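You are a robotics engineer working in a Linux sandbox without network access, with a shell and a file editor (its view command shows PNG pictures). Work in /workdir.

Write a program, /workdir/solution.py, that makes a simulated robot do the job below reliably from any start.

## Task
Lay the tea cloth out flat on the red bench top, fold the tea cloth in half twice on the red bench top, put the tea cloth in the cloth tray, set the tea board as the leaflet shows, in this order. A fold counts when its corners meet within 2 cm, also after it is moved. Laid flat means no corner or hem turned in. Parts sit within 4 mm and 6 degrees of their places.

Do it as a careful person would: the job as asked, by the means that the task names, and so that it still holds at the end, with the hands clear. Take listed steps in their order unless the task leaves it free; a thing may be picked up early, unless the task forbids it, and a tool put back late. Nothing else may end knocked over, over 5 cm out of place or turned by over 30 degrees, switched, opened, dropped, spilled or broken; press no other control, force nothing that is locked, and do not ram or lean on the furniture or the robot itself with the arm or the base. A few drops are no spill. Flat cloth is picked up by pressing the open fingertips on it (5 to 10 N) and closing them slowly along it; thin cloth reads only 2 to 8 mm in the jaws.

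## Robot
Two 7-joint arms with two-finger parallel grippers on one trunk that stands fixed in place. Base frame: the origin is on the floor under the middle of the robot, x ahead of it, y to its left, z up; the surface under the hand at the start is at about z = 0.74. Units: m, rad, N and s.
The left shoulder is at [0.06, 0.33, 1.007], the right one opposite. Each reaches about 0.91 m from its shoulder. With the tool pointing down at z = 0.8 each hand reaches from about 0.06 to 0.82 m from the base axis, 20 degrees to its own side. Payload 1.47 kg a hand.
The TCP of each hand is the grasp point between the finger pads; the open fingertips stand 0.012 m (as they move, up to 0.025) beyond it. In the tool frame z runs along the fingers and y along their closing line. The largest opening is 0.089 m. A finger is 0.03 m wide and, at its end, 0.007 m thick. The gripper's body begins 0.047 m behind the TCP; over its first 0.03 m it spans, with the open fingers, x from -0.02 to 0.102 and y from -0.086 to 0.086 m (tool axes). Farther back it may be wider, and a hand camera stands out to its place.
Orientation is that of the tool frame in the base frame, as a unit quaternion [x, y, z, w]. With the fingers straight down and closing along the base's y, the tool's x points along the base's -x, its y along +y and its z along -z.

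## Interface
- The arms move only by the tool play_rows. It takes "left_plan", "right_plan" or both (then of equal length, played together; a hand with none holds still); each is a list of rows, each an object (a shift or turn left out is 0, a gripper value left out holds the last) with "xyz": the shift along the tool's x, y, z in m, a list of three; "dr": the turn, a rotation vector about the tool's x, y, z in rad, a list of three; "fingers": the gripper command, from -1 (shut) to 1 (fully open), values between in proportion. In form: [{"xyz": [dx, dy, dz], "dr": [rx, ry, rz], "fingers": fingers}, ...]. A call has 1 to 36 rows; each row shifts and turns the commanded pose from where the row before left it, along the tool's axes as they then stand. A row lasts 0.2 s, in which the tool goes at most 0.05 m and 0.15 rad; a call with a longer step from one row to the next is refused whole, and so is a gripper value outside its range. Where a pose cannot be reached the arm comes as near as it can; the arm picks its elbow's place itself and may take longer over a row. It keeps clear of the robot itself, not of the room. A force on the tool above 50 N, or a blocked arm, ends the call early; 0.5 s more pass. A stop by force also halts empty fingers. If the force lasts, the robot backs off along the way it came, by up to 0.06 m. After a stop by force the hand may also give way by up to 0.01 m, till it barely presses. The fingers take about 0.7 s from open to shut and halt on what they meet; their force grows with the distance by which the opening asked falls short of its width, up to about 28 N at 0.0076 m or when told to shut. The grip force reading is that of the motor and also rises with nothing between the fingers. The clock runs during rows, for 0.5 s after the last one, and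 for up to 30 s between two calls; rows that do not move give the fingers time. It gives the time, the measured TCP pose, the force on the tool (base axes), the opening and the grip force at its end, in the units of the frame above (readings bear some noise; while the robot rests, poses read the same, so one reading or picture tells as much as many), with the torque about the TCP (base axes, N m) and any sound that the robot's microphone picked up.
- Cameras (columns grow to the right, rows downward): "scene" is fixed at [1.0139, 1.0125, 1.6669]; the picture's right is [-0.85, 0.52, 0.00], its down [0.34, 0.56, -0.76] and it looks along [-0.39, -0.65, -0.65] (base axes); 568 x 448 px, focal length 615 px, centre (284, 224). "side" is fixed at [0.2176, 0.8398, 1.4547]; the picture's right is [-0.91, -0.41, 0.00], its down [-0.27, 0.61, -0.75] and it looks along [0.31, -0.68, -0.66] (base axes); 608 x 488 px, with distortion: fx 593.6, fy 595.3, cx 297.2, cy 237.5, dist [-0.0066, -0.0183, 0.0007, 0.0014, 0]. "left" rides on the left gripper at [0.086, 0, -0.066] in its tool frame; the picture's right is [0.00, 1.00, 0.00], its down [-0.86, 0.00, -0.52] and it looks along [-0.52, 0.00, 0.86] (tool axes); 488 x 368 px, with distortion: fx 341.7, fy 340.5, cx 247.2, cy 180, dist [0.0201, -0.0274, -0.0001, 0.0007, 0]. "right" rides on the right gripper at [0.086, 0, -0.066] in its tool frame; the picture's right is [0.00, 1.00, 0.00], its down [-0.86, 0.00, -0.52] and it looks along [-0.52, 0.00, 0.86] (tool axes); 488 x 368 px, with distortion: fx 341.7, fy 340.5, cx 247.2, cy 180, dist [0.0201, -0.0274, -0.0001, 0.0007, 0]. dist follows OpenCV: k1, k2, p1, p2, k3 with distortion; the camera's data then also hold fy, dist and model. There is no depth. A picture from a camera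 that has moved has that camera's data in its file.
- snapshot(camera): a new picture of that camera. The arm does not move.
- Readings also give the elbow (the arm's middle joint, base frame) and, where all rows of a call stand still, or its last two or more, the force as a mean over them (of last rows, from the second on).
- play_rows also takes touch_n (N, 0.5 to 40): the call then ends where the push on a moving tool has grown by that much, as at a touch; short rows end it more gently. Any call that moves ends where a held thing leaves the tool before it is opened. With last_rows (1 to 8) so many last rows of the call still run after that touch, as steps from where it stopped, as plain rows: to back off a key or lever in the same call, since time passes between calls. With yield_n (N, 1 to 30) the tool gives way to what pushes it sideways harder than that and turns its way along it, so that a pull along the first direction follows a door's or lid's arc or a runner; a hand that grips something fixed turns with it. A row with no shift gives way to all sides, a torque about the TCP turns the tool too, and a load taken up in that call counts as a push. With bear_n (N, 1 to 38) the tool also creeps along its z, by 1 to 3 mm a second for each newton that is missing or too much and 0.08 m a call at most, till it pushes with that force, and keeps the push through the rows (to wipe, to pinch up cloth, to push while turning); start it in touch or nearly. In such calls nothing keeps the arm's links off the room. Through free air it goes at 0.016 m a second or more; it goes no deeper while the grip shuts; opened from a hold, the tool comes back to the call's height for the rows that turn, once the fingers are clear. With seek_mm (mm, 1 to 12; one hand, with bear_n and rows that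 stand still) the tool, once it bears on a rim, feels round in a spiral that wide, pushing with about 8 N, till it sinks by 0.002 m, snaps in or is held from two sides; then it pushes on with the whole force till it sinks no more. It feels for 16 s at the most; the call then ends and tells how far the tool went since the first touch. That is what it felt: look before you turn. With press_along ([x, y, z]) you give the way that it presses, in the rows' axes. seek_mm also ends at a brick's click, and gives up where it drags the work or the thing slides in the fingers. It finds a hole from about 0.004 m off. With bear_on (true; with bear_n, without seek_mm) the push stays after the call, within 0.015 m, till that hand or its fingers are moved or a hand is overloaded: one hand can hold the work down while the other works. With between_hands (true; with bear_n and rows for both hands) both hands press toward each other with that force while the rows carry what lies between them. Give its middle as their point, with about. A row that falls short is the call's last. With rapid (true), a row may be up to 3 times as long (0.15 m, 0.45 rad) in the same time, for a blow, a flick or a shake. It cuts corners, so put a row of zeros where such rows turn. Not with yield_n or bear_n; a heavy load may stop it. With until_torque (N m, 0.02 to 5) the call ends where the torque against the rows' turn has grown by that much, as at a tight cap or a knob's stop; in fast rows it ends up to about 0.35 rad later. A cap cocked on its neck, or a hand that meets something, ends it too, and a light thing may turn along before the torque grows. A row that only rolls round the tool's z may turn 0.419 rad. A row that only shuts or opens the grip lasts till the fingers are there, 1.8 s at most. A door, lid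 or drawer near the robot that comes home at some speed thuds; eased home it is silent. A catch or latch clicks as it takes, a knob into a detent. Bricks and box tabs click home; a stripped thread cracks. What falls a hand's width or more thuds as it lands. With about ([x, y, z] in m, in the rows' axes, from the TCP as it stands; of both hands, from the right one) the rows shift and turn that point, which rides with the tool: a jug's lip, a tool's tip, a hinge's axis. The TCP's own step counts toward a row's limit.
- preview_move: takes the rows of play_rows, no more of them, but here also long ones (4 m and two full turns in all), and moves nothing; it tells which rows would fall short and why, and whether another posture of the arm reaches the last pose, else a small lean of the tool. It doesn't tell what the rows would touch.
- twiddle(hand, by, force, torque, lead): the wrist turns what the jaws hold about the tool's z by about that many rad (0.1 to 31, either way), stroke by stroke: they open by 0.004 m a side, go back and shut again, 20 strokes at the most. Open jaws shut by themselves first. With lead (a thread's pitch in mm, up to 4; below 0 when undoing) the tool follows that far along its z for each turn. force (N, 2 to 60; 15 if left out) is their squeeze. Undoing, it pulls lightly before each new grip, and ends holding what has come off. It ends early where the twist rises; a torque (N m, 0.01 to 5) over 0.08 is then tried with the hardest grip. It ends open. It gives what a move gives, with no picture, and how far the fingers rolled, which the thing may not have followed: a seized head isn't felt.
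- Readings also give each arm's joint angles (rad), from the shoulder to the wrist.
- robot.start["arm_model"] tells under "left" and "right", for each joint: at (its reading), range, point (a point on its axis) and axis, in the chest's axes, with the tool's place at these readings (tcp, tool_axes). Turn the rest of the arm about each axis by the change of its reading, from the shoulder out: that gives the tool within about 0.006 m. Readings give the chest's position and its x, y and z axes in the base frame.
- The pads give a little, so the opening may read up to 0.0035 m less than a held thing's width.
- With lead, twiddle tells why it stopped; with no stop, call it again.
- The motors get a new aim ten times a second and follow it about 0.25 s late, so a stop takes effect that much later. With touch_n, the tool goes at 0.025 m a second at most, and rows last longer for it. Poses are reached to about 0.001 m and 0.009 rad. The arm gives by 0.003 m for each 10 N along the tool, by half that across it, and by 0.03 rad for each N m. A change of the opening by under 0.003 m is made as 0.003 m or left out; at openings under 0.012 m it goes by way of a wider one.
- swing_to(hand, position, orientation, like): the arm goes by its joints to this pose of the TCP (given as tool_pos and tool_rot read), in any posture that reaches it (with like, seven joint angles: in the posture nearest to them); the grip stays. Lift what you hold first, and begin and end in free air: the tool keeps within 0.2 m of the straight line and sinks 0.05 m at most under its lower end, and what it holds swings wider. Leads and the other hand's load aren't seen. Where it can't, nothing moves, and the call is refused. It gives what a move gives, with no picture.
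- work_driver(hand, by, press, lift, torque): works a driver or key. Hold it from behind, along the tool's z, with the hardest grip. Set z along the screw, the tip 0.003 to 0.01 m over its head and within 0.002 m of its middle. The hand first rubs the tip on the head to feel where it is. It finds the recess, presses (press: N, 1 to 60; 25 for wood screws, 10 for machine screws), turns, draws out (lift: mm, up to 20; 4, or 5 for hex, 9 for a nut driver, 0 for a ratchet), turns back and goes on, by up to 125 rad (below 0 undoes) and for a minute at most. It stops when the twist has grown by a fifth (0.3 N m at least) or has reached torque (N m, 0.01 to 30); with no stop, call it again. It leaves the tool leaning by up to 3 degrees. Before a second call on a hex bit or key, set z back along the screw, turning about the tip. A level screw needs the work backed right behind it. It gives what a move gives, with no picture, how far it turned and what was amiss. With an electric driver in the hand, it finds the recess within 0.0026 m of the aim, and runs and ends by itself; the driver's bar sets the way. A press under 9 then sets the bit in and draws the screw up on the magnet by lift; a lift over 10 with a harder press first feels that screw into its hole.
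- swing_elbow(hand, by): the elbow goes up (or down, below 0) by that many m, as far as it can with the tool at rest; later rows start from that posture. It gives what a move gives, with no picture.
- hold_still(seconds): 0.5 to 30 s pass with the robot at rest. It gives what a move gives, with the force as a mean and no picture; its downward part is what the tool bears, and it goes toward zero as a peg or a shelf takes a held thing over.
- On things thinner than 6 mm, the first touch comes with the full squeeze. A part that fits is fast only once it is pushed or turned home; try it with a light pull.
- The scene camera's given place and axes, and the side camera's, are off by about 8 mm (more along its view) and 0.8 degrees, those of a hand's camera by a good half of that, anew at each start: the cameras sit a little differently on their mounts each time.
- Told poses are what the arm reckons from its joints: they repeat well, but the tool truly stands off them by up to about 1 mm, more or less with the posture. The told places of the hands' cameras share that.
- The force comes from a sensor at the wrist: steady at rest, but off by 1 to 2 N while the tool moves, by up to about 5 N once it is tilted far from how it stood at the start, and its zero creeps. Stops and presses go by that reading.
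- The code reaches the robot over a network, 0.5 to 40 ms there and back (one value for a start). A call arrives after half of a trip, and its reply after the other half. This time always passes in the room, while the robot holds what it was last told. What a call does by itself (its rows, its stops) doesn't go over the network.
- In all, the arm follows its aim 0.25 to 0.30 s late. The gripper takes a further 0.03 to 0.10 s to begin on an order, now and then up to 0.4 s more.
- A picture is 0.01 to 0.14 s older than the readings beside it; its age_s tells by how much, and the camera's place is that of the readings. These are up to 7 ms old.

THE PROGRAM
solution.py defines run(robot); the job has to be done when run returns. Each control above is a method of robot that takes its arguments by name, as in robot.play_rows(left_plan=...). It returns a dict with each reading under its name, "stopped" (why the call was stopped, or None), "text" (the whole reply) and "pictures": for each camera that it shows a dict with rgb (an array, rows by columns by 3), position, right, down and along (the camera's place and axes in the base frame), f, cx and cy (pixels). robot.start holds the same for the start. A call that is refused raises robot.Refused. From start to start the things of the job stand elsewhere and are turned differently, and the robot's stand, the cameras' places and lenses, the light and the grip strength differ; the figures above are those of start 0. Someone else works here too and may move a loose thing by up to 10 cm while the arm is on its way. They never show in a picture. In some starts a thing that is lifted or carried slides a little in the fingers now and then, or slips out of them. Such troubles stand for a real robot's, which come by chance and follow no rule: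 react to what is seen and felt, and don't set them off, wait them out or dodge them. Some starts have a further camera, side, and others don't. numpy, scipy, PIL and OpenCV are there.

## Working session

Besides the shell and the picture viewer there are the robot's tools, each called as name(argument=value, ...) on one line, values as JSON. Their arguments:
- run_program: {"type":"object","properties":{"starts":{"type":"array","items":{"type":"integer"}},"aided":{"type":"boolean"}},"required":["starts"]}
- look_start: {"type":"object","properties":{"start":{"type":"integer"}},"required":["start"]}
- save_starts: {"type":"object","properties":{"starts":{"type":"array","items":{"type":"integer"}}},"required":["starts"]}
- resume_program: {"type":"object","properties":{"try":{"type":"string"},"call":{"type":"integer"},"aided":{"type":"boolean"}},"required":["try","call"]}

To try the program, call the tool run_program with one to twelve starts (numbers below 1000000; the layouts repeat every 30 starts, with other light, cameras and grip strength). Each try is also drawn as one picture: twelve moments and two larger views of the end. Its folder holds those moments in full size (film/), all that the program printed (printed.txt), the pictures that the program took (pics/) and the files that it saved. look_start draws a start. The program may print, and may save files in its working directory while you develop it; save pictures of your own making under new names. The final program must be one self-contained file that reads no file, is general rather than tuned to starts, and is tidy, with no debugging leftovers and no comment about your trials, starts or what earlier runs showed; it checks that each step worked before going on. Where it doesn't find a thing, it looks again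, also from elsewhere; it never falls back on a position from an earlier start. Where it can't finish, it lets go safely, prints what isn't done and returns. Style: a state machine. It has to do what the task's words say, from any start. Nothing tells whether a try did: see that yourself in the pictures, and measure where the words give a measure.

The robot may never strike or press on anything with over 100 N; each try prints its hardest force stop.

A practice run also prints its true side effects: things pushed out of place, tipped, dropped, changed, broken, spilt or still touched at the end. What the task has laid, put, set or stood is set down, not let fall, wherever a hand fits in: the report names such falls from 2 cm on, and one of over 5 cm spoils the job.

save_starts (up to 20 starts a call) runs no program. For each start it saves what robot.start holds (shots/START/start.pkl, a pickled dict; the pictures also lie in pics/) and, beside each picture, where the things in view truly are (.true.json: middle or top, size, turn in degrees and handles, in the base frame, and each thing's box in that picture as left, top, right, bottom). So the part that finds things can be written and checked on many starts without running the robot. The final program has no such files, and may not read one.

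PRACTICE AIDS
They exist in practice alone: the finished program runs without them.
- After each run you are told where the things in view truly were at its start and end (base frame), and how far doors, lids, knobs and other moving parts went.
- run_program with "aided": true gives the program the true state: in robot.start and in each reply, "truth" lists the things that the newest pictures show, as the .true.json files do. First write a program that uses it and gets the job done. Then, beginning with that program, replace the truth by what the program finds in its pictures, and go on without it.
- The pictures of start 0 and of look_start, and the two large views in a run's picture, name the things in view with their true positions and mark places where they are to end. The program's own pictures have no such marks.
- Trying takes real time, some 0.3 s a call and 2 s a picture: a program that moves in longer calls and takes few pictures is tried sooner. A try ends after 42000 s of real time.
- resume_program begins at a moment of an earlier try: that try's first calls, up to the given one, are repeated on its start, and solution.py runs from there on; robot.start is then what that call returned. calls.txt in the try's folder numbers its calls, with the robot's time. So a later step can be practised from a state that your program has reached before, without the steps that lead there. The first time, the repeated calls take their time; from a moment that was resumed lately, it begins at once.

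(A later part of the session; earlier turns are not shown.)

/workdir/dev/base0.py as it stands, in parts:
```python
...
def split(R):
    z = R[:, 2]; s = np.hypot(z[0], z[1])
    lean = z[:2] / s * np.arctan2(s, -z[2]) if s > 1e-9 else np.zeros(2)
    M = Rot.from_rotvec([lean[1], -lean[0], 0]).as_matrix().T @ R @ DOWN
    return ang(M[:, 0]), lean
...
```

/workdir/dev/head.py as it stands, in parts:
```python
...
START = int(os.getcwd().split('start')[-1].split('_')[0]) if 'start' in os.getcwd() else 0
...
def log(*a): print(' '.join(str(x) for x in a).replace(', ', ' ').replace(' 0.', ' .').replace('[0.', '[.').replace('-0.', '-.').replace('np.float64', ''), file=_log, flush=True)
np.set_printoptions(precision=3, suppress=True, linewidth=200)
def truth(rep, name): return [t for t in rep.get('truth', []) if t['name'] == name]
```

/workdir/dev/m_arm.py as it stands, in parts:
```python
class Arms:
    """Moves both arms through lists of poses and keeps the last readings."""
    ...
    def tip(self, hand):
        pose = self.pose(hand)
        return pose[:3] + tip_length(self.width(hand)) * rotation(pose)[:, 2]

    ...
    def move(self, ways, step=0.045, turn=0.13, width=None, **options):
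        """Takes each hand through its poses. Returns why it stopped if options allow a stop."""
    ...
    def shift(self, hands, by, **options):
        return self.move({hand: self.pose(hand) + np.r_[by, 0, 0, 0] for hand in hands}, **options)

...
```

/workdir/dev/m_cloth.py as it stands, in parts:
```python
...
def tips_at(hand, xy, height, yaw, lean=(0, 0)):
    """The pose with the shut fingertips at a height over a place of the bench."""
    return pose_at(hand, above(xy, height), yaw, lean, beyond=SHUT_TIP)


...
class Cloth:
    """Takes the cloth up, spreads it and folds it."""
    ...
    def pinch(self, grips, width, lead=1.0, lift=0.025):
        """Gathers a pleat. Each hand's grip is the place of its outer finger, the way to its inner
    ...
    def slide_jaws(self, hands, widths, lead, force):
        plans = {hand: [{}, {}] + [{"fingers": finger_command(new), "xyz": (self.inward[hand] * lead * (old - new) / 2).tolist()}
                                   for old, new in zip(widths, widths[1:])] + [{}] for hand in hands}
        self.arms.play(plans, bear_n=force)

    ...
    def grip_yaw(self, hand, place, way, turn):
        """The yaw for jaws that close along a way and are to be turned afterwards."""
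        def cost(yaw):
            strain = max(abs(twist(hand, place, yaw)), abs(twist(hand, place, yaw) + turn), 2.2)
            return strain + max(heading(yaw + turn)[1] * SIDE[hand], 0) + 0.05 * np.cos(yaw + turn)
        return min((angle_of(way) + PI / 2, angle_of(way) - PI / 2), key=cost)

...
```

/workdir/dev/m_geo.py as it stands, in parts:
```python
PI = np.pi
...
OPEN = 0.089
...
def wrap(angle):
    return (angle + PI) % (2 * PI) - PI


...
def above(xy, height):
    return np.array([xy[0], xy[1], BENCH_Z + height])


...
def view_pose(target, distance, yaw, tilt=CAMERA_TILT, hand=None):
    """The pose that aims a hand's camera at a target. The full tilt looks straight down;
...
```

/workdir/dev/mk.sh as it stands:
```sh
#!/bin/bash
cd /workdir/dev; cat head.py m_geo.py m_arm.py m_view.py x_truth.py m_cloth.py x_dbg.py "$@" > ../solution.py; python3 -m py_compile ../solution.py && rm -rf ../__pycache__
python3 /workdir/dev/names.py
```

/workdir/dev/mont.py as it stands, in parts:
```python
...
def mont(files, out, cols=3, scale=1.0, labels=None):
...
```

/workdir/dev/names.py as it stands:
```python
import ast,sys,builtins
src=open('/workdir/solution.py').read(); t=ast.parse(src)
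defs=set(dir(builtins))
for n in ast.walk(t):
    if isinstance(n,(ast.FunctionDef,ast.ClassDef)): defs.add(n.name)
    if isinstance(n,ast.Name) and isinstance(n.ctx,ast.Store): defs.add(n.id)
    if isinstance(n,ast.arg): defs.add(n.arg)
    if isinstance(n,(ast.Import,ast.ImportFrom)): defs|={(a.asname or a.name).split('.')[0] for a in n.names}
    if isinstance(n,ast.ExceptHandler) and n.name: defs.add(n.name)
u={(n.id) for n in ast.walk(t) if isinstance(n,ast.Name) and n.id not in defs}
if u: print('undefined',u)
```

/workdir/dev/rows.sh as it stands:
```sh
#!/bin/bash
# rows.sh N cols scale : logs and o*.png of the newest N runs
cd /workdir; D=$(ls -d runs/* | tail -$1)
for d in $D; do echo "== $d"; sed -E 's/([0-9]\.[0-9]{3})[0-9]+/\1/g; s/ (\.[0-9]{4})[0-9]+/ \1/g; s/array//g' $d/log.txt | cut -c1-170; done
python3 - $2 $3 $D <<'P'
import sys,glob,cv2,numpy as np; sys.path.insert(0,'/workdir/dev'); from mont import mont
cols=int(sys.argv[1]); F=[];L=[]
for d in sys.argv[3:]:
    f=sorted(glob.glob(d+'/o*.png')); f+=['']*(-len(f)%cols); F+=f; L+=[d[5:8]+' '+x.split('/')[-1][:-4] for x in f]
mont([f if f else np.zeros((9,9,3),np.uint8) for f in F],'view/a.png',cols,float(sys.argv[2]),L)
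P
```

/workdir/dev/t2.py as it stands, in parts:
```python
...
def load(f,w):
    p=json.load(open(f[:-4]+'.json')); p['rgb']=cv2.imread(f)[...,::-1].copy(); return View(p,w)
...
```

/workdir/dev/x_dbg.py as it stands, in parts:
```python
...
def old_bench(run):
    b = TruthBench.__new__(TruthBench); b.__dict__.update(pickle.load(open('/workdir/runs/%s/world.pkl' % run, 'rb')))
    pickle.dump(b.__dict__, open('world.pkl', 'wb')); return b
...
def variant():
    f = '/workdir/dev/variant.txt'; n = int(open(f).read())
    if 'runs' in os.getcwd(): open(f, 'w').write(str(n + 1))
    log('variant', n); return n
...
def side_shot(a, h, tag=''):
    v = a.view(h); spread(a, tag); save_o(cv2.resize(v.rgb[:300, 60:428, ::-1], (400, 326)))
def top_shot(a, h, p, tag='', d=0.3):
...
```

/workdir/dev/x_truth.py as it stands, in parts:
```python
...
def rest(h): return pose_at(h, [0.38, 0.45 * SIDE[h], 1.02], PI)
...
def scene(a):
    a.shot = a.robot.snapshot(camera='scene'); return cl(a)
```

resume_program(try="runs/056_start54", call=172, aided=true)

```text
start 54: the program ran to its end; ended at 359 s after 15 calls; force stops 0; side effects: none; picture: runs/060_start54/film.png
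truly, at the start (base frame, m): tea cloth middle [0.564, 0.074, 0.756], its own corners [[0.572, 0.166, 0.745], [0.509, 0.107, 0.742], [0.489, 0.039, 0.751], [0.618, 0.04, 0.741]], 25% lying open; red bench top top [0.675, 0.08, 0.74], turned -90.0 degrees; tray top [0.604, 0.427, 0.745], turned -98.0 degrees; tea board middle [0.38, 0.402, 0.751], turned -89.0 degrees; brewing pot middle [0.358, -0.353, 0.771], turned -105.0 degrees; leaf caddy middle [0.76, -0.22, 0.772], turned 23.0 degrees; tasting cup middle [0.332, 0.196, 0.759], turned 97.0 degrees; tasting cup middle [0.605, -0.215, 0.759], turned 14.0 degrees; tasting cup middle [0.357, 0.045, 0.759], turned -95.0 degrees; tasting cup middle [0.635, -0.443, 0.759], turned -17.0 degrees; tea strainer middle [0.478, -0.196, 0.762], turned -110.0 degrees; pot lid middle [0.369, -0.26, 0.755], turned 165.0 degrees; cloth tray middle [0.604, 0.427, 0.749], turned -98.0 degrees
truly, at the end (base frame, m): tea cloth middle [0.592, 0.413, 0.754], its own corners [[0.535, 0.377, 0.746], [0.572, 0.395, 0.746], [0.522, 0.387, 0.764], [0.518, 0.374, 0.767]], 23% lying open; red bench top top [0.675, 0.08, 0.74], turned -90.0 degrees; tray top [0.604, 0.427, 0.745], turned -98.0 degrees; tea board middle [0.38, 0.402, 0.751], turned -89.0 degrees; brewing pot middle [0.358, -0.353, 0.771], turned -105.0 degrees; leaf caddy middle [0.76, -0.22, 0.772], turned 23.0 degrees; tasting cup middle [0.331, 0.582, 0.759], turned 166.0 degrees; tasting cup middle [0.605, -0.215, 0.759], turned 14.0 degrees; tasting cup middle [0.449, -0.275, 0.759], turned -123.0 degrees; tasting cup middle [0.635, -0.443, 0.759], turned -17.0 degrees; tea strainer middle [0.478, -0.196, 0.762], turned -110.0 degrees; pot lid middle [0.369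, -0.26, 0.755], turned 165.0 degrees; cloth tray middle [0.604, 0.427, 0.749], turned -98.0 degrees; lid middle [0.955, 0.58, 0.844], turned -90.0 degrees; candy jar middle [0.955, 0.58, 0.794], turned -90.0 degrees
```

resume_program(try="runs/056_start54", call=172, aided=true)

```text
start 54: the program ran to its end; ended at 362 s after 15 calls; force stops 0; side effects: none; picture: runs/061_start54/film.png
truly, at the start (base frame, m): tea cloth middle [0.564, 0.074, 0.756], its own corners [[0.572, 0.166, 0.745], [0.509, 0.107, 0.742], [0.489, 0.039, 0.751], [0.618, 0.04, 0.741]], 25% lying open; red bench top top [0.675, 0.08, 0.74], turned -90.0 degrees; tray top [0.604, 0.427, 0.745], turned -98.0 degrees; tea board middle [0.38, 0.402, 0.751], turned -89.0 degrees; brewing pot middle [0.358, -0.353, 0.771], turned -105.0 degrees; leaf caddy middle [0.76, -0.22, 0.772], turned 23.0 degrees; tasting cup middle [0.332, 0.196, 0.759], turned 97.0 degrees; tasting cup middle [0.605, -0.215, 0.759], turned 14.0 degrees; tasting cup middle [0.357, 0.045, 0.759], turned -95.0 degrees; tasting cup middle [0.635, -0.443, 0.759], turned -17.0 degrees; tea strainer middle [0.478, -0.196, 0.762], turned -110.0 degrees; pot lid middle [0.369, -0.26, 0.755], turned 165.0 degrees; cloth tray middle [0.604, 0.427, 0.749], turned -98.0 degrees
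truly, at the end (base frame, m): tea cloth middle [0.607, 0.42, 0.755], its own corners [[0.534, 0.36, 0.75], [0.54, 0.36, 0.746], [0.523, 0.381, 0.757], [0.535, 0.362, 0.762]], 23% lying open; red bench top top [0.675, 0.08, 0.74], turned -90.0 degrees; tray top [0.604, 0.427, 0.745], turned -98.0 degrees; tea board middle [0.38, 0.402, 0.751], turned -89.0 degrees; brewing pot middle [0.358, -0.353, 0.771], turned -105.0 degrees; leaf caddy middle [0.76, -0.22, 0.772], turned 23.0 degrees; tasting cup middle [0.331, 0.582, 0.759], turned 166.0 degrees; tasting cup middle [0.605, -0.215, 0.759], turned 14.0 degrees; tasting cup middle [0.449, -0.275, 0.759], turned -123.0 degrees; tasting cup middle [0.635, -0.443, 0.759], turned -17.0 degrees; tea strainer middle [0.478, -0.196, 0.762], turned -110.0 degrees; pot lid middle [0.369, -0.26, 0.755], turned 165.0 degrees; cloth tray middle [0.604, 0.427, 0.749], turned -98.0 degrees; lid middle [0.955, 0.58, 0.844], turned -90.0 degrees; candy jar middle [0.955, 0.58, 0.794], turned -90.0 degrees
```

```bash
cd /workdir && dev/rows.sh 4 2 0.8 | cut -c1-150; python3 - <<'P'
import sys,glob; sys.path.insert(0,'/workdir/dev'); from mont import mont
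D=sorted(glob.glob('/workdir/runs/*'))[-4:]
F=[d+'/o0%d.png'%k for k in (1,2) for d in D]
mont(F,'/workdir/view/a.png',4,0.8,[f[14:17] for f in F])
P
```

```text
== runs/058_start54
variant 0
held t 338.5 | l [ .432 -.043  .76 ] F[.2 .4 .5] w0.006 
up max2d 17 max3d 17 [[-3 -1 51] [6 -7 48] [-1 8 53] [-3 2 52]] top .861
   cloth [[.566 .366 .748] [.587 .356 .746] [.56 .376 .761] [.56 .369 .762]] open .13 top .803
end max2d 43 max3d 43 [[-6 -2 9] [28 -7 6] [-12 9 11] [-9 1 12]] top .78
== runs/059_start54
variant 1
held t 335.8 | l [ .423 -.034  .759] F[-.4  .3  .6] w0.007 
up max2d 21 max3d 60 [[2 -1 45] [3 13 19] [-8 -4 76] [4 -8 51]] top .866
   cloth [[.531 .424 .747] [.537 .422 .746] [.526 .41 .764] [.535 .403 .746]] open .13 top .809
end max2d 94 max3d 94 [[0 -6 6] [10 60 6] [-9 -21 13] [-2 -33 11]] top .777
== runs/060_start54
variant 2
held t 337.1 | l [ .417 -.048  .758] F[.3 .4 .5] w0.004 
up max2d 34 max3d 68 [[4 0 40] [21 1 16] [-12 6 75] [-12 -8 61]] top .864
   cloth [[.569 .399 .746] [.591 .41 .746] [.553 .411 .761] [.546 .397 .76]] open .16 top .804
end max2d 58 max3d 62 [[-2 -6 6] [35 12 6] [-15 4 24] [-19 -9 27]] top .791
== runs/061_start54
variant 3
held t 341.8 | l [ .417 -.047  .761] F[-.4  .3  .1] w0.004 
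up max2d 45 max3d 114 [[12 -20 90] [-8 -5 1] [-8 20 103] [3 7 114]] top .862
   cloth [[.538 .359 .77] [.536 .36 .746] [.525 .403 .785] [.534 .388 .794]] open .19 top .803
end max2d 27 max3d 29 [[1 -6 10] [7 -6 6] [-10 15 17] [2 -4 22]] top .775
```

View /workdir/view/a.png

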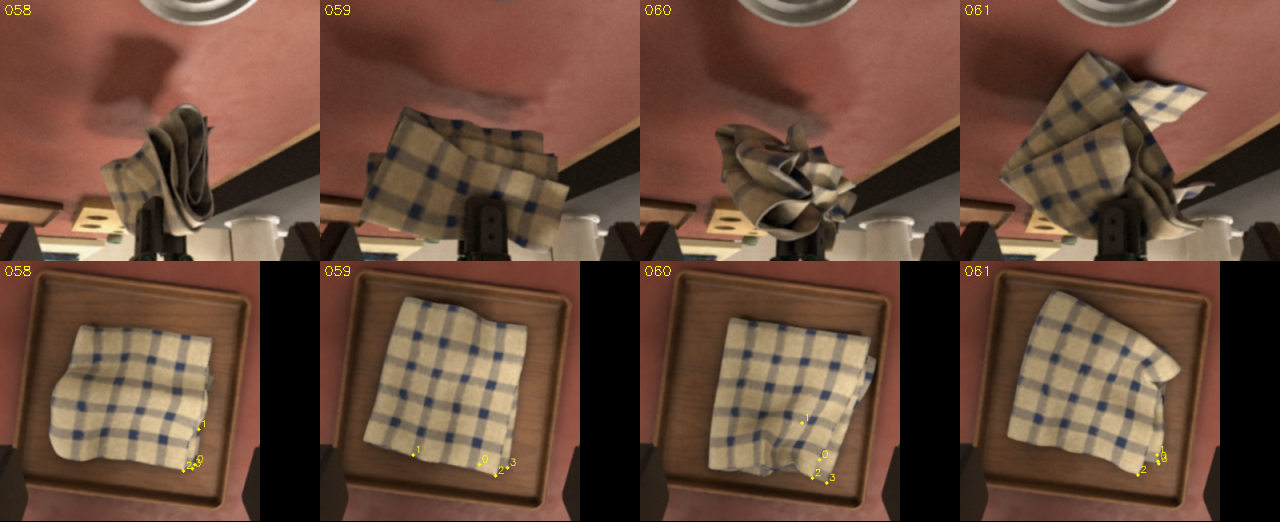

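```bash
cd /workdir
cat > dev/e26.py <<'P'
def go(robot):
    a = Arms(robot); b = old_bench('017_start%d' % START); c = Cloth(a, b); V = variant()
    a.mounts = pickle.load(open('/workdir/runs/020_start54/mounts.pkl', 'rb'))
    X, Y = np.eye(2); centre = np.array([0.433, -0.033]); h = 'left'
    t = truth(b.W, 'cloth tray')[0]; tray = np.array(t['centre'][:2]); turn = wrap(4 * np.radians(t['yaw'])) / 4
    w, inset, side, lead = [(0.08, 0.006, -0.015, 1), (0.068, 0.01, -0.015, 1), (0.08, 0.01, 0.0, 0), (0.08, 0.008, -0.035, 1)][V]
    yaw = c.grip_yaw(h, centre, X, 0); place = np.array([0.358 + inset, centre[1] + side])
    c.pinch({h: (place, X, yaw)}, w, lead, 0.02); p = a.tip(h)[:2]
    a.move({h: tips_at(h, p, 0.11, yaw)}, step=0.02)
    a.move({'right': view_pose(above(p, 0.07), 0.25, PI * 0.55, -0.6)}, width=OPEN); side_shot(a, 'right', 'up'); a.move({'right': rest('right')})
    R = Rot.from_euler('z', turn).as_matrix()[:2, :2]; u = R @ X
    goal = tray + R @ (place + (w - 0.001) * X - centre)
    a.move({h: [tips_at(h, goal + far * u, z, yaw + turn) for far, z in ((0.07, 0.11), (0.07, 0.085), (0.045, 0.05), (0.015, 0.025), (0.0, 0.02))]}, step=0.025); scene(a)
    a.shift([h], [0, 0, -0.02], step=0.005, touch_n=3)
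    c.slide_jaws([h], np.r_[0.003, np.arange(0.012, w + 0.008, 0.006)], 1, 6)
    a.shift([h], [0, 0, 0.04], step=0.02, rapid=False)
    top_shot(a, h, tray, 'end')
P
cat > dev/cols.sh <<'P'
#!/bin/bash
# cols.sh N K scale : logs of the newest N runs, one column each, pictures o1..oK
cd /workdir; for d in $(ls -d runs/* | tail -$1); do echo "== $d"; sed -E 's/([0-9]\.[0-9]{3})[0-9]+/\1/g; s/ (\.[0-9]{4})[0-9]+/ \1/g; s/array//g' $d/log.txt | cut -c1-150; done
python3 - $1 $2 $3 <<'Q'
import sys,glob,os,numpy as np; sys.path.insert(0,'/workdir/dev'); from mont import mont
n,k=int(sys.argv[1]),int(sys.argv[2]); D=sorted(glob.glob('/workdir/runs/*'))[-n:]
F=[d+'/o%02d.png'%(i+1) for i in range(k) for d in D]
mont([f if os.path.exists(f) else np.zeros((9,9,3),np.uint8) for f in F],'/workdir/view/a.png',n,float(sys.argv[3]),[f[14:].split('/')[0].replace('_start','s') for f in F])
Q
P
chmod +x dev/cols.sh; echo 0 > dev/variant.txt; dev/mk.sh e26.py; python3 dev/mock.py 54 | tail -1
```

```text
calls 13 time 42.900000000000006
```

resume_program(try="runs/056_start54", call=172, aided=true)

```text
start 54: the program ran to its end; ended at 360 s after 15 calls; force stops 0; side effects: none; picture: runs/062_start54/film.png
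truly, at the start (base frame, m): tea cloth middle [0.564, 0.074, 0.756], its own corners [[0.572, 0.166, 0.745], [0.509, 0.107, 0.742], [0.489, 0.039, 0.751], [0.618, 0.04, 0.741]], 25% lying open; red bench top top [0.675, 0.08, 0.74], turned -90.0 degrees; tray top [0.604, 0.427, 0.745], turned -98.0 degrees; tea board middle [0.38, 0.402, 0.751], turned -89.0 degrees; brewing pot middle [0.358, -0.353, 0.771], turned -105.0 degrees; leaf caddy middle [0.76, -0.22, 0.772], turned 23.0 degrees; tasting cup middle [0.332, 0.196, 0.759], turned 97.0 degrees; tasting cup middle [0.605, -0.215, 0.759], turned 14.0 degrees; tasting cup middle [0.357, 0.045, 0.759], turned -95.0 degrees; tasting cup middle [0.635, -0.443, 0.759], turned -17.0 degrees; tea strainer middle [0.478, -0.196, 0.762], turned -110.0 degrees; pot lid middle [0.369, -0.26, 0.755], turned 165.0 degrees; cloth tray middle [0.604, 0.427, 0.749], turned -98.0 degrees
truly, at the end (base frame, m): tea cloth middle [0.616, 0.422, 0.754], its own corners [[0.581, 0.36, 0.751], [0.595, 0.373, 0.746], [0.54, 0.386, 0.747], [0.544, 0.377, 0.748]], 23% lying open; red bench top top [0.675, 0.08, 0.74], turned -90.0 degrees; tray top [0.604, 0.427, 0.745], turned -98.0 degrees; tea board middle [0.38, 0.402, 0.751], turned -89.0 degrees; brewing pot middle [0.358, -0.353, 0.771], turned -105.0 degrees; leaf caddy middle [0.76, -0.22, 0.772], turned 23.0 degrees; tasting cup middle [0.331, 0.582, 0.759], turned 166.0 degrees; tasting cup middle [0.605, -0.215, 0.759], turned 14.0 degrees; tasting cup middle [0.449, -0.275, 0.759], turned -123.0 degrees; tasting cup middle [0.635, -0.443, 0.759], turned -17.0 degrees; tea strainer middle [0.478, -0.196, 0.762], turned -110.0 degrees; pot lid middle [0.369,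 -0.26, 0.755], turned 165.0 degrees; cloth tray middle [0.604, 0.427, 0.749], turned -98.0 degrees; lid middle [0.955, 0.58, 0.844], turned -90.0 degrees; candy jar middle [0.955, 0.58, 0.794], turned -90.0 degrees
```

resume_program(try="runs/056_start54", call=172, aided=true)

```text
start 54: the program ran to its end; ended at 360 s after 15 calls; force stops 0; side effects: none; picture: runs/063_start54/film.png
truly, at the start (base frame, m): tea cloth middle [0.564, 0.074, 0.756], its own corners [[0.572, 0.166, 0.745], [0.509, 0.107, 0.742], [0.489, 0.039, 0.751], [0.618, 0.04, 0.741]], 25% lying open; red bench top top [0.675, 0.08, 0.74], turned -90.0 degrees; tray top [0.604, 0.427, 0.745], turned -98.0 degrees; tea board middle [0.38, 0.402, 0.751], turned -89.0 degrees; brewing pot middle [0.358, -0.353, 0.771], turned -105.0 degrees; leaf caddy middle [0.76, -0.22, 0.772], turned 23.0 degrees; tasting cup middle [0.332, 0.196, 0.759], turned 97.0 degrees; tasting cup middle [0.605, -0.215, 0.759], turned 14.0 degrees; tasting cup middle [0.357, 0.045, 0.759], turned -95.0 degrees; tasting cup middle [0.635, -0.443, 0.759], turned -17.0 degrees; tea strainer middle [0.478, -0.196, 0.762], turned -110.0 degrees; pot lid middle [0.369, -0.26, 0.755], turned 165.0 degrees; cloth tray middle [0.604, 0.427, 0.749], turned -98.0 degrees
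truly, at the end (base frame, m): tea cloth middle [0.611, 0.421, 0.754], its own corners [[0.532, 0.367, 0.748], [0.603, 0.358, 0.746], [0.532, 0.38, 0.75], [0.531, 0.375, 0.75]], 23% lying open; red bench top top [0.675, 0.08, 0.74], turned -90.0 degrees; tray top [0.604, 0.427, 0.745], turned -98.0 degrees; tea board middle [0.38, 0.402, 0.751], turned -89.0 degrees; brewing pot middle [0.358, -0.353, 0.771], turned -105.0 degrees; leaf caddy middle [0.76, -0.22, 0.772], turned 23.0 degrees; tasting cup middle [0.331, 0.582, 0.759], turned 166.0 degrees; tasting cup middle [0.605, -0.215, 0.759], turned 14.0 degrees; tasting cup middle [0.449, -0.275, 0.759], turned -123.0 degrees; tasting cup middle [0.635, -0.443, 0.759], turned -17.0 degrees; tea strainer middle [0.478, -0.196, 0.762], turned -110.0 degrees; pot lid middle [0.369, -0.26, 0.755], turned 165.0 degrees; cloth tray middle [0.604, 0.427, 0.749], turned -98.0 degrees; lid middle [0.955, 0.58, 0.844], turned -90.0 degrees; candy jar middle [0.955, 0.58, 0.794], turned -90.0 degrees
```

resume_program(try="runs/056_start54", call=172, aided=true)

```text
start 54: the program ran to its end; ended at 362 s after 15 calls; force stops 0; side effects: none; picture: runs/064_start54/film.png
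truly, at the start (base frame, m): tea cloth middle [0.564, 0.074, 0.756], its own corners [[0.572, 0.166, 0.745], [0.509, 0.107, 0.742], [0.489, 0.039, 0.751], [0.618, 0.04, 0.741]], 25% lying open; red bench top top [0.675, 0.08, 0.74], turned -90.0 degrees; tray top [0.604, 0.427, 0.745], turned -98.0 degrees; tea board middle [0.38, 0.402, 0.751], turned -89.0 degrees; brewing pot middle [0.358, -0.353, 0.771], turned -105.0 degrees; leaf caddy middle [0.76, -0.22, 0.772], turned 23.0 degrees; tasting cup middle [0.332, 0.196, 0.759], turned 97.0 degrees; tasting cup middle [0.605, -0.215, 0.759], turned 14.0 degrees; tasting cup middle [0.357, 0.045, 0.759], turned -95.0 degrees; tasting cup middle [0.635, -0.443, 0.759], turned -17.0 degrees; tea strainer middle [0.478, -0.196, 0.762], turned -110.0 degrees; pot lid middle [0.369, -0.26, 0.755], turned 165.0 degrees; cloth tray middle [0.604, 0.427, 0.749], turned -98.0 degrees
truly, at the end (base frame, m): tea cloth middle [0.62, 0.422, 0.757], its own corners [[0.623, 0.359, 0.746], [0.641, 0.357, 0.746], [0.595, 0.37, 0.746], [0.608, 0.363, 0.746]], 18% lying open; red bench top top [0.675, 0.08, 0.74], turned -90.0 degrees; tray top [0.604, 0.427, 0.745], turned -98.0 degrees; tea board middle [0.38, 0.402, 0.751], turned -89.0 degrees; brewing pot middle [0.358, -0.353, 0.771], turned -105.0 degrees; leaf caddy middle [0.76, -0.22, 0.772], turned 23.0 degrees; tasting cup middle [0.331, 0.582, 0.759], turned 166.0 degrees; tasting cup middle [0.605, -0.215, 0.759], turned 14.0 degrees; tasting cup middle [0.449, -0.275, 0.759], turned -123.0 degrees; tasting cup middle [0.635, -0.443, 0.759], turned -17.0 degrees; tea strainer middle [0.478, -0.196, 0.762], turned -110.0 degrees; pot lid middle [0.369,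 -0.26, 0.755], turned 165.0 degrees; cloth tray middle [0.604, 0.427, 0.749], turned -98.0 degrees; lid middle [0.955, 0.58, 0.844], turned -90.0 degrees; candy jar middle [0.955, 0.58, 0.794], turned -90.0 degrees
```

```bash
cd /workdir && dev/cols.sh 3 2 0.8
```

```text
== runs/062_start54
variant 0
held t 337.3 | l [ .446 -.047  .76 ] F[.2 .5 .1] w0.007 
up max2d 15 max3d 29 [[7 -6 113] [-4 1 87] [-3 6 107] [-1 0 111]] top .882
   cloth [[.595 .361 .762] [.61 .373 .746] [.588 .374 .758] [.589 .368 .761]] open .17 top .791
end max2d 57 max3d 57 [[16 -14 11] [30 -1 6] [-25 12 7] [-21 3 8]] top .778
== runs/063_start54
variant 1
held t 337.0 | l [ .439 -.048  .76 ] F[.2 .4 .3] w0.006 
up max2d 17 max3d 22 [[-2 -3 106] [7 -5 89] [-3 9 102] [-2 0 106]] top .882
   cloth [[.575 .366 .756] [.604 .36 .746] [.578 .375 .752] [.577 .369 .755]] open .18 top .792
end max2d 74 max3d 74 [[-17 -3 8] [53 -12 6] [-17 10 10] [-18 5 10]] top .776
== runs/064_start54
variant 2
held t 339.5 | l [ .411 -.032  .76 ] F[-.4  .5  .5] w0.010 
up max2d 18 max3d 31 [[-1 -4 75] [9 -5 64] [-2 7 90] [-7 3 85]] top .881
   cloth [[.626 .358 .746] [.644 .355 .746] [.6 .37 .746] [.604 .365 .746]] open .15 top .796
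end max2d 48 max3d 48 [[6 -3 6] [24 -5 6] [-22 8 6] [-9 1 6]] top .791
```

View /workdir/view/a.png

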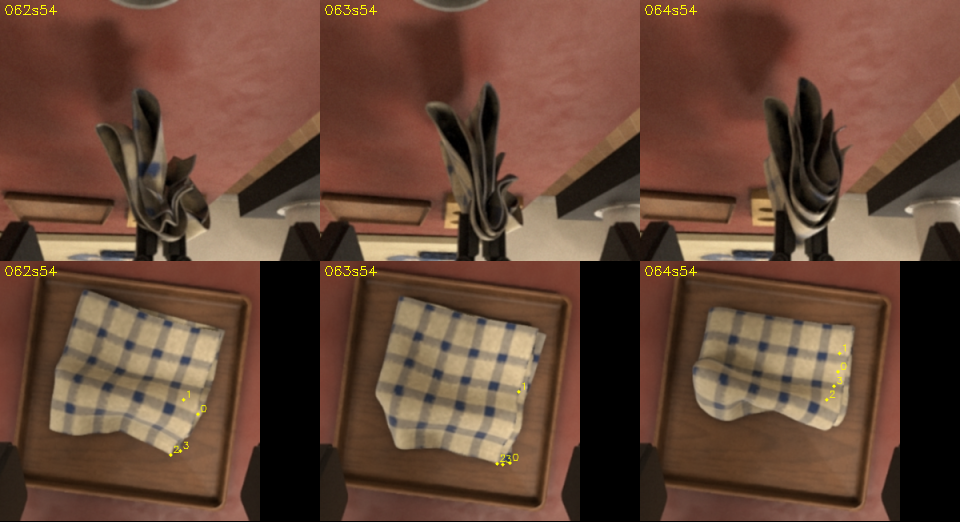

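```bash
cd /workdir
python3 - <<'P'
s=open('/workdir/dev/e26.py').read()
s=s.replace("w, inset, side, lead = [(0.08, 0.006, -0.015, 1), (0.068, 0.01, -0.015, 1), (0.08, 0.01, 0.0, 0), (0.08, 0.008, -0.035, 1)][V]","w, inset, side, lean = [(0.068, 0.008, -0.01, 0.0), (0.068, 0.008, -0.01, 0.5), (0.056, 0.006, -0.01, 0.5)][V]; lead = 1; X = -X")
s=s.replace("0.358 + inset","0.507 - inset")
s=s.replace("yaw + turn) for far, z in ((0.07, 0.11), (0.07, 0.085), (0.045, 0.05), (0.015, 0.025), (0.0, 0.02))]","yaw + turn, -k * lean * u) for far, z, k in ((0.085, 0.125, 0), (0.085, 0.1, 0), (0.05, 0.06, 0.5), (0.0, 0.035, 1), (-0.008, 0.03, 1), (0.0, 0.015, 0.7), (0.0, 0.012, 0))]")
s=s.replace("[0, 0, -0.02], step=0.005","[0, 0, -0.012], step=0.004")
open('/workdir/dev/e26.py','w').write(s)
P
echo 0 > dev/variant.txt; dev/mk.sh e26.py; python3 dev/mock.py 54 | tail -1
```

```text
calls 13 time 42.5
```

resume_program(try="runs/056_start54", call=172, aided=true)

```text
start 54: the program ran to its end; ended at 360 s after 15 calls; force stops 0; side effects: none; picture: runs/065_start54/film.png
truly, at the start (base frame, m): tea cloth middle [0.564, 0.074, 0.756], its own corners [[0.572, 0.166, 0.745], [0.509, 0.107, 0.742], [0.489, 0.039, 0.751], [0.618, 0.04, 0.741]], 25% lying open; red bench top top [0.675, 0.08, 0.74], turned -90.0 degrees; tray top [0.604, 0.427, 0.745], turned -98.0 degrees; tea board middle [0.38, 0.402, 0.751], turned -89.0 degrees; brewing pot middle [0.358, -0.353, 0.771], turned -105.0 degrees; leaf caddy middle [0.76, -0.22, 0.772], turned 23.0 degrees; tasting cup middle [0.332, 0.196, 0.759], turned 97.0 degrees; tasting cup middle [0.605, -0.215, 0.759], turned 14.0 degrees; tasting cup middle [0.357, 0.045, 0.759], turned -95.0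 degrees; tasting cup middle [0.635, -0.443, 0.759], turned -17.0 degrees; tea strainer middle [0.478, -0.196, 0.762], turned -110.0 degrees; pot lid middle [0.369, -0.26, 0.755], turned 165.0 degrees; cloth tray middle [0.604, 0.427, 0.749], turned -98.0 degrees
truly, at the end (base frame, m): tea cloth middle [0.597, 0.424, 0.75], its own corners [[0.523, 0.364, 0.758], [0.547, 0.373, 0.746], [0.518, 0.376, 0.766], [0.521, 0.368, 0.768]], 25% lying open; red bench top top [0.675, 0.08, 0.74], turned -90.0 degrees; tray top [0.604, 0.427, 0.745], turned -98.0 degrees; tea board middle [0.38, 0.402, 0.751], turned -89.0 degrees; brewing pot middle [0.358, -0.353, 0.771], turned -105.0 degrees; leaf caddy middle [0.76, -0.22, 0.772], turned 23.0 degrees; tasting cup middle [0.331, 0.582, 0.759], turned 166.0 degrees; tasting cup middle [0.605, -0.215, 0.759], turned 14.0 degrees; tasting cup middle [0.449, -0.275, 0.759], turned -123.0 degrees; tasting cup middle [0.635, -0.443, 0.759], turned -17.0 degrees; tea strainer middle [0.478, -0.196, 0.762], turned -110.0 degrees; pot lid middle [0.369, -0.26, 0.755], turned 165.0 degrees; cloth tray middle [0.604, 0.427, 0.749], turned -98.0 degrees; lid middle [0.955, 0.58, 0.844], turned -90.0 degrees; candy jar middle [0.955, 0.58, 0.794], turned -90.0 degrees
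```

resume_program(try="runs/056_start54", call=172, aided=true)

```text
start 54: the program ran to its end; ended at 360 s after 15 calls; force stops 0; side effects: none; picture: runs/066_start54/film.png
truly, at the start (base frame, m): tea cloth middle [0.564, 0.074, 0.756], its own corners [[0.572, 0.166, 0.745], [0.509, 0.107, 0.742], [0.489, 0.039, 0.751], [0.618, 0.04, 0.741]], 25% lying open; red bench top top [0.675, 0.08, 0.74], turned -90.0 degrees; tray top [0.604, 0.427, 0.745], turned -98.0 degrees; tea board middle [0.38, 0.402, 0.751], turned -89.0 degrees; brewing pot middle [0.358, -0.353, 0.771], turned -105.0 degrees; leaf caddy middle [0.76, -0.22, 0.772], turned 23.0 degrees; tasting cup middle [0.332, 0.196, 0.759], turned 97.0 degrees; tasting cup middle [0.605, -0.215, 0.759], turned 14.0 degrees; tasting cup middle [0.357, 0.045, 0.759], turned -95.0 degrees; tasting cup middle [0.635, -0.443, 0.759], turned -17.0 degrees; tea strainer middle [0.478, -0.196, 0.762], turned -110.0 degrees; pot lid middle [0.369, -0.26, 0.755], turned 165.0 degrees; cloth tray middle [0.604, 0.427, 0.749], turned -98.0 degrees
truly, at the end (base frame, m): tea cloth middle [0.596, 0.423, 0.75], its own corners [[0.521, 0.363, 0.751], [0.524, 0.363, 0.746], [0.516, 0.376, 0.754], [0.518, 0.366, 0.755]], 25% lying open; red bench top top [0.675, 0.08, 0.74], turned -90.0 degrees; tray top [0.604, 0.427, 0.745], turned -98.0 degrees; tea board middle [0.38, 0.402, 0.751], turned -89.0 degrees; brewing pot middle [0.358, -0.353, 0.771], turned -105.0 degrees; leaf caddy middle [0.76, -0.22, 0.772], turned 23.0 degrees; tasting cup middle [0.331, 0.582, 0.759], turned 166.0 degrees; tasting cup middle [0.605, -0.215, 0.759], turned 14.0 degrees; tasting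 cup middle [0.449, -0.275, 0.759], turned -123.0 degrees; tasting cup middle [0.635, -0.443, 0.759], turned -17.0 degrees; tea strainer middle [0.478, -0.196, 0.762], turned -110.0 degrees; pot lid middle [0.369, -0.26, 0.755], turned 165.0 degrees; cloth tray middle [0.604, 0.427, 0.749], turned -98.0 degrees; lid middle [0.955, 0.58, 0.844], turned -90.0 degrees; candy jar middle [0.955, 0.58, 0.794], turned -90.0 degrees
```

resume_program(try="runs/056_start54", call=172, aided=true)

```text
start 54: the program ran to its end; ended at 360 s after 15 calls; force stops 0; side effects: none; picture: runs/067_start54/film.png
truly, at the start (base frame, m): tea cloth middle [0.564, 0.074, 0.756], its own corners [[0.572, 0.166, 0.745], [0.509, 0.107, 0.742], [0.489, 0.039, 0.751], [0.618, 0.04, 0.741]], 25% lying open; red bench top top [0.675, 0.08, 0.74], turned -90.0 degrees; tray top [0.604, 0.427, 0.745], turned -98.0 degrees; tea board middle [0.38, 0.402, 0.751], turned -89.0 degrees; brewing pot middle [0.358, -0.353, 0.771], turned -105.0 degrees; leaf caddy middle [0.76, -0.22, 0.772], turned 23.0 degrees; tasting cup middle [0.332, 0.196, 0.759], turned 97.0 degrees; tasting cup middle [0.605, -0.215, 0.759], turned 14.0 degrees; tasting cup middle [0.357, 0.045, 0.759], turned -95.0 degrees; tasting cup middle [0.635, -0.443, 0.759], turned -17.0 degrees; tea strainer middle [0.478, -0.196, 0.762], turned -110.0 degrees; pot lid middle [0.369, -0.26, 0.755], turned 165.0 degrees; cloth tray middle [0.604, 0.427, 0.749], turned -98.0 degrees
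truly, at the end (base frame, m): tea cloth middle [0.598, 0.425, 0.751], its own corners [[0.52, 0.369, 0.751], [0.549, 0.363, 0.746], [0.514, 0.382, 0.752], [0.518, 0.37, 0.754]], 25% lying open; red bench top top [0.675, 0.08, 0.74], turned -90.0 degrees; tray top [0.604, 0.427, 0.745], turned -98.0 degrees; tea board middle [0.38, 0.402, 0.751], turned -89.0 degrees; brewing pot middle [0.358, -0.353, 0.771], turned -105.0 degrees; leaf caddy middle [0.76, -0.22, 0.772], turned 23.0 degrees; tasting cup middle [0.331, 0.582, 0.759], turned 166.0 degrees; tasting cup middle [0.605, -0.215, 0.759], turned 14.0 degrees; tasting cup middle [0.449, -0.275, 0.759], turned -123.0 degrees; tasting cup middle [0.635, -0.443, 0.759], turned -17.0 degrees; tea strainer middle [0.478, -0.196, 0.762], turned -110.0 degrees; pot lid middle [0.369, -0.26, 0.755], turned 165.0 degrees; cloth tray middle [0.604, 0.427, 0.749], turned -98.0 degrees; lid middle [0.955, 0.58, 0.844], turned -90.0 degrees; candy jar middle [0.955, 0.58, 0.794], turned -90.0 degrees
```

```bash
cd /workdir && dev/cols.sh 3 2 0.8
```

```text
== runs/065_start54
variant 0
held t 336.9 | l [ .427 -.043  .758] F[-.1  .5  .1] w0.007 
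up max2d 28 max3d 29 [[2 -2 36] [17 -2 31] [-10 5 37] [-10 0 39]] top .88
   cloth [[.524 .363 .758] [.548 .371 .746] [.518 .375 .766] [.522 .367 .768]] open .18 top .783
end max2d 29 max3d 35 [[-4 -6 18] [20 3 6] [-9 6 26] [-6 -2 28]] top .768
== runs/066_start54
variant 1
held t 336.9 | l [ .427 -.043  .758] F[-.1  .5  .1] w0.007 
up max2d 28 max3d 29 [[2 -2 36] [17 -2 31] [-10 5 37] [-10 0 39]] top .88
   cloth [[.523 .361 .751] [.526 .361 .746] [.516 .374 .754] [.518 .365 .755]] open .18 top .784
end max2d 15 max3d 17 [[1 -4 11] [4 -4 6] [-4 9 14] [-2 -1 15]] top .768
== runs/067_start54
variant 2
held t 336.6 | l [ .441 -.043  .758] F[.  .4 .1] w0.010 
up max2d 24 max3d 24 [[0 -2 26] [14 -4 22] [-7 7 23] [-8 -1 28]] top .877
   cloth [[.521 .365 .751] [.551 .36 .746] [.514 .379 .751] [.518 .367 .754]] open .2 top .78
end max2d 40 max3d 40 [[-5 -2 11] [24 -8 6] [-11 11 12] [-7 -1 14]] top .771
```

View /workdir/view/a.png

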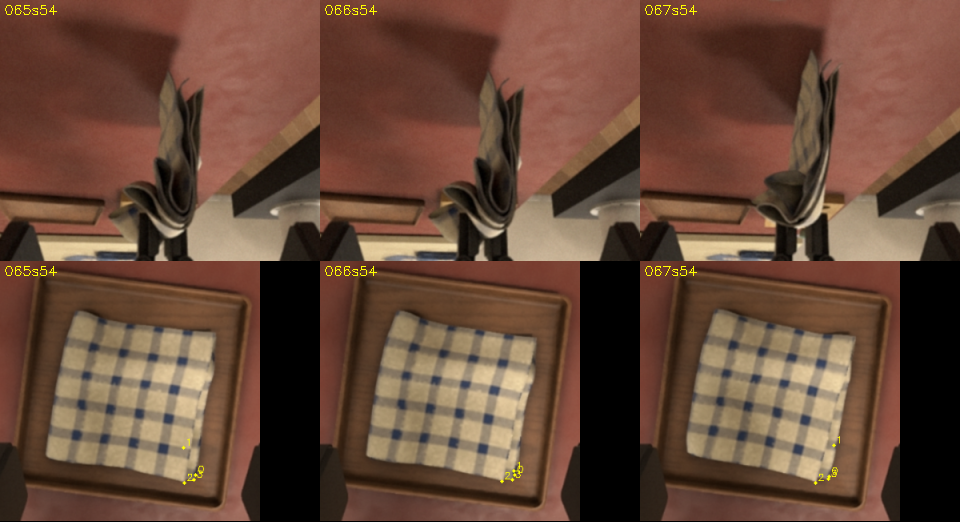

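```bash
cd /workdir
python3 - <<'P'
s=open('/workdir/dev/e26.py').read()
s=s.replace("[(0.068, 0.008, -0.01, 0.0), (0.068, 0.008, -0.01, 0.5), (0.056, 0.006, -0.01, 0.5)][V]","[(0.068, 0.008, -0.01, 0.0), (0.06, 0.006, -0.02, 0.4), (0.074, 0.01, 0.0, 0.4)][V]; dz = 0.068 - w")
s=s.replace("((0.085, 0.125, 0), (0.085, 0.1, 0), (0.05, 0.06, 0.5), (0.0, 0.035, 1), (-0.008, 0.03, 1), (0.0, 0.015, 0.7), (0.0, 0.012, 0))","((0.15 + dz, 0.125, 0), (0.14 + dz, 0.085 + dz, 0), (0.085 + dz, 0.083 + dz, 0.3), (0.06, 0.062, 0.6), (0.03, 0.043, 1), (-0.006, 0.033, 1), (0.0, 0.015, 0.7), (0.0, 0.012, 0))")
open('/workdir/dev/e26.py','w').write(s)
P
echo 0 > dev/variant.txt; dev/mk.sh e26.py; python3 dev/mock.py 54 | tail -1
```

```text
calls 13 time 42.9
```

resume_program(try="runs/056_start54", call=172, aided=true)

```text
start 54: the program ran to its end; ended at 360 s after 15 calls; force stops 0; side effects: none; picture: runs/068_start54/film.png
truly, at the start (base frame, m): tea cloth middle [0.564, 0.074, 0.756], its own corners [[0.572, 0.166, 0.745], [0.509, 0.107, 0.742], [0.489, 0.039, 0.751], [0.618, 0.04, 0.741]], 25% lying open; red bench top top [0.675, 0.08, 0.74], turned -90.0 degrees; tray top [0.604, 0.427, 0.745], turned -98.0 degrees; tea board middle [0.38, 0.402, 0.751], turned -89.0 degrees; brewing pot middle [0.358, -0.353, 0.771], turned -105.0 degrees; leaf caddy middle [0.76, -0.22, 0.772], turned 23.0 degrees; tasting cup middle [0.332, 0.196, 0.759], turned 97.0 degrees; tasting cup middle [0.605, -0.215, 0.759], turned 14.0 degrees; tasting cup middle [0.357, 0.045, 0.759], turned -95.0 degrees; tasting cup middle [0.635, -0.443, 0.759], turned -17.0 degrees; tea strainer middle [0.478, -0.196, 0.762], turned -110.0 degrees; pot lid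 middle [0.369, -0.26, 0.755], turned 165.0 degrees; cloth tray middle [0.604, 0.427, 0.749], turned -98.0 degrees
truly, at the end (base frame, m): tea cloth middle [0.594, 0.424, 0.75], its own corners [[0.519, 0.364, 0.753], [0.517, 0.363, 0.746], [0.515, 0.374, 0.756], [0.518, 0.366, 0.756]], 25% lying open; red bench top top [0.675, 0.08, 0.74], turned -90.0 degrees; tray top [0.604, 0.427, 0.745], turned -98.0 degrees; tea board middle [0.38, 0.402, 0.751], turned -89.0 degrees; brewing pot middle [0.358, -0.353, 0.771], turned -105.0 degrees; leaf caddy middle [0.76, -0.22, 0.772], turned 23.0 degrees; tasting cup middle [0.331, 0.582, 0.759], turned 166.0 degrees; tasting cup middle [0.605, -0.215, 0.759], turned 14.0 degrees; tasting cup middle [0.449, -0.275, 0.759], turned -123.0 degrees; tasting cup middle [0.635, -0.443, 0.759], turned -17.0 degrees; tea strainer middle [0.478, -0.196, 0.762], turned -110.0 degrees; pot lid middle [0.369, -0.26, 0.755], turned 165.0 degrees; cloth tray middle [0.604, 0.427, 0.749], turned -98.0 degrees; lid middle [0.955, 0.58, 0.844], turned -90.0 degrees; candy jar middle [0.955, 0.58, 0.794], turned -90.0 degrees
```

resume_program(try="runs/056_start54", call=172, aided=true)

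```text
start 54: the program ran to its end; ended at 360 s after 15 calls; force stops 0; side effects: none; picture: runs/069_start54/film.png
truly, at the start (base frame, m): tea cloth middle [0.564, 0.074, 0.756], its own corners [[0.572, 0.166, 0.745], [0.509, 0.107, 0.742], [0.489, 0.039, 0.751], [0.618, 0.04, 0.741]], 25% lying open; red bench top top [0.675, 0.08, 0.74], turned -90.0 degrees; tray top [0.604, 0.427, 0.745], turned -98.0 degrees; tea board middle [0.38, 0.402, 0.751], turned -89.0 degrees; brewing pot middle [0.358, -0.353, 0.771], turned -105.0 degrees; leaf caddy middle [0.76, -0.22, 0.772], turned 23.0 degrees; tasting cup middle [0.332, 0.196, 0.759], turned 97.0 degrees; tasting cup middle [0.605, -0.215, 0.759], turned 14.0 degrees; tasting cup middle [0.357, 0.045, 0.759], turned -95.0 degrees; tasting cup middle [0.635, -0.443, 0.759], turned -17.0 degrees; tea strainer middle [0.478, -0.196, 0.762], turned -110.0 degrees; pot lid middle [0.369, -0.26, 0.755], turned 165.0 degrees; cloth tray middle [0.604, 0.427, 0.749], turned -98.0 degrees
truly, at the end (base frame, m): tea cloth middle [0.608, 0.421, 0.753], its own corners [[0.541, 0.357, 0.752], [0.54, 0.357, 0.746], [0.532, 0.371, 0.755], [0.536, 0.362, 0.756]], 22% lying open; red bench top top [0.675, 0.08, 0.74], turned -90.0 degrees; tray top [0.604, 0.427, 0.745], turned -98.0 degrees; tea board middle [0.38, 0.402, 0.751], turned -89.0 degrees; brewing pot middle [0.358, -0.353, 0.771], turned -105.0 degrees; leaf caddy middle [0.76, -0.22, 0.772], turned 23.0 degrees; tasting cup middle [0.331, 0.582, 0.759], turned 166.0 degrees; tasting cup middle [0.605, -0.215, 0.759], turned 14.0 degrees; tasting cup middle [0.449, -0.275, 0.759], turned -123.0 degrees; tasting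 cup middle [0.635, -0.443, 0.759], turned -17.0 degrees; tea strainer middle [0.478, -0.196, 0.762], turned -110.0 degrees; pot lid middle [0.369, -0.26, 0.755], turned 165.0 degrees; cloth tray middle [0.604, 0.427, 0.749], turned -98.0 degrees; lid middle [0.955, 0.58, 0.844], turned -90.0 degrees; candy jar middle [0.955, 0.58, 0.794], turned -90.0 degrees
```

resume_program(try="runs/056_start54", call=172, aided=true)

```text
start 54: the program ran to its end; ended at 361 s after 15 calls; force stops 0; side effects: none; picture: runs/070_start54/film.png
truly, at the start (base frame, m): tea cloth middle [0.564, 0.074, 0.756], its own corners [[0.572, 0.166, 0.745], [0.509, 0.107, 0.742], [0.489, 0.039, 0.751], [0.618, 0.04, 0.741]], 25% lying open; red bench top top [0.675, 0.08, 0.74], turned -90.0 degrees; tray top [0.604, 0.427, 0.745], turned -98.0 degrees; tea board middle [0.38, 0.402, 0.751], turned -89.0 degrees; brewing pot middle [0.358, -0.353, 0.771], turned -105.0 degrees; leaf caddy middle [0.76, -0.22, 0.772], turned 23.0 degrees; tasting cup middle [0.332, 0.196, 0.759], turned 97.0 degrees; tasting cup middle [0.605, -0.215, 0.759], turned 14.0 degrees; tasting cup middle [0.357, 0.045, 0.759], turned -95.0 degrees; tasting cup middle [0.635, -0.443, 0.759], turned -17.0 degrees; tea strainer middle [0.478, -0.196, 0.762], turned -110.0 degrees; pot lid middle [0.369, -0.26, 0.755], turned 165.0 degrees; cloth tray middle [0.604, 0.427, 0.749], turned -98.0 degrees
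truly, at the end (base frame, m): tea cloth middle [0.585, 0.423, 0.754], its own corners [[0.525, 0.35, 0.753], [0.514, 0.355, 0.746], [0.524, 0.37, 0.754], [0.527, 0.36, 0.755]], 22% lying open; red bench top top [0.675, 0.08, 0.74], turned -90.0 degrees; tray top [0.604, 0.427, 0.745], turned -98.0 degrees; tea board middle [0.38, 0.402, 0.751], turned -89.0 degrees; brewing pot middle [0.358, -0.353, 0.771], turned -105.0 degrees; leaf caddy middle [0.76, -0.22, 0.772], turned 23.0 degrees; tasting cup middle [0.331, 0.582, 0.759], turned 166.0 degrees; tasting cup middle [0.605, -0.215, 0.759], turned 14.0 degrees; tasting cup middle [0.449, -0.275, 0.759], turned -123.0 degrees; tasting cup middle [0.635, -0.443, 0.759], turned -17.0 degrees; tea strainer middle [0.478, -0.196, 0.762], turned -110.0 degrees; pot lid middle [0.369, -0.26, 0.755], turned 165.0 degrees; cloth tray middle [0.604, 0.427, 0.749], turned -98.0 degrees; lid middle [0.955, 0.58, 0.844], turned -90.0 degrees; candy jar middle [0.955, 0.58, 0.794], turned -90.0 degrees
```

```bash
cd /workdir && dev/cols.sh 3 2 0.7
```

```text
== runs/068_start54
variant 0
held t 336.9 | l [ .427 -.043  .758] F[-.1  .5  .1] w0.007 
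up max2d 28 max3d 29 [[3 -3 36] [17 -3 31] [-10 5 37] [-10 -1 39]] top .88
   cloth [[.521 .363 .753] [.518 .363 .746] [.516 .372 .756] [.52 .365 .756]] open .18 top .782
end max2d 11 max3d 15 [[2 -3 13] [0 -4 6] [-2 7 16] [1 -1 16]] top .767
== runs/069_start54
variant 1
held t 336.7 | l [ .436 -.053  .758] F[-.1  .4  .3] w0.008 
up max2d 35 max3d 36 [[5 -3 22] [22 1 16] [-13 3 24] [-13 -2 25]] top .877
   cloth [[.541 .357 .751] [.539 .357 .746] [.531 .37 .755] [.535 .362 .756]] open .18 top .79
end max2d 17 max3d 18 [[4 -5 12] [3 -5 6] [-5 9 15] [-1 0 16]] top .778
== runs/070_start54
variant 2
held t 337.1 | l [ .419 -.032  .759] F[.3 .4 .3] w0.005 
up max2d 29 max3d 35 [[0 -7 47] [19 2 33] [-10 6 53] [-9 -1 54]] top .882
   cloth [[.53 .349 .753] [.519 .354 .746] [.528 .368 .754] [.532 .358 .755]] open .18 top .789
end max2d 20 max3d 20 [[2 -9 13] [-9 -4 6] [1 11 14] [4 1 15]] top .788
```

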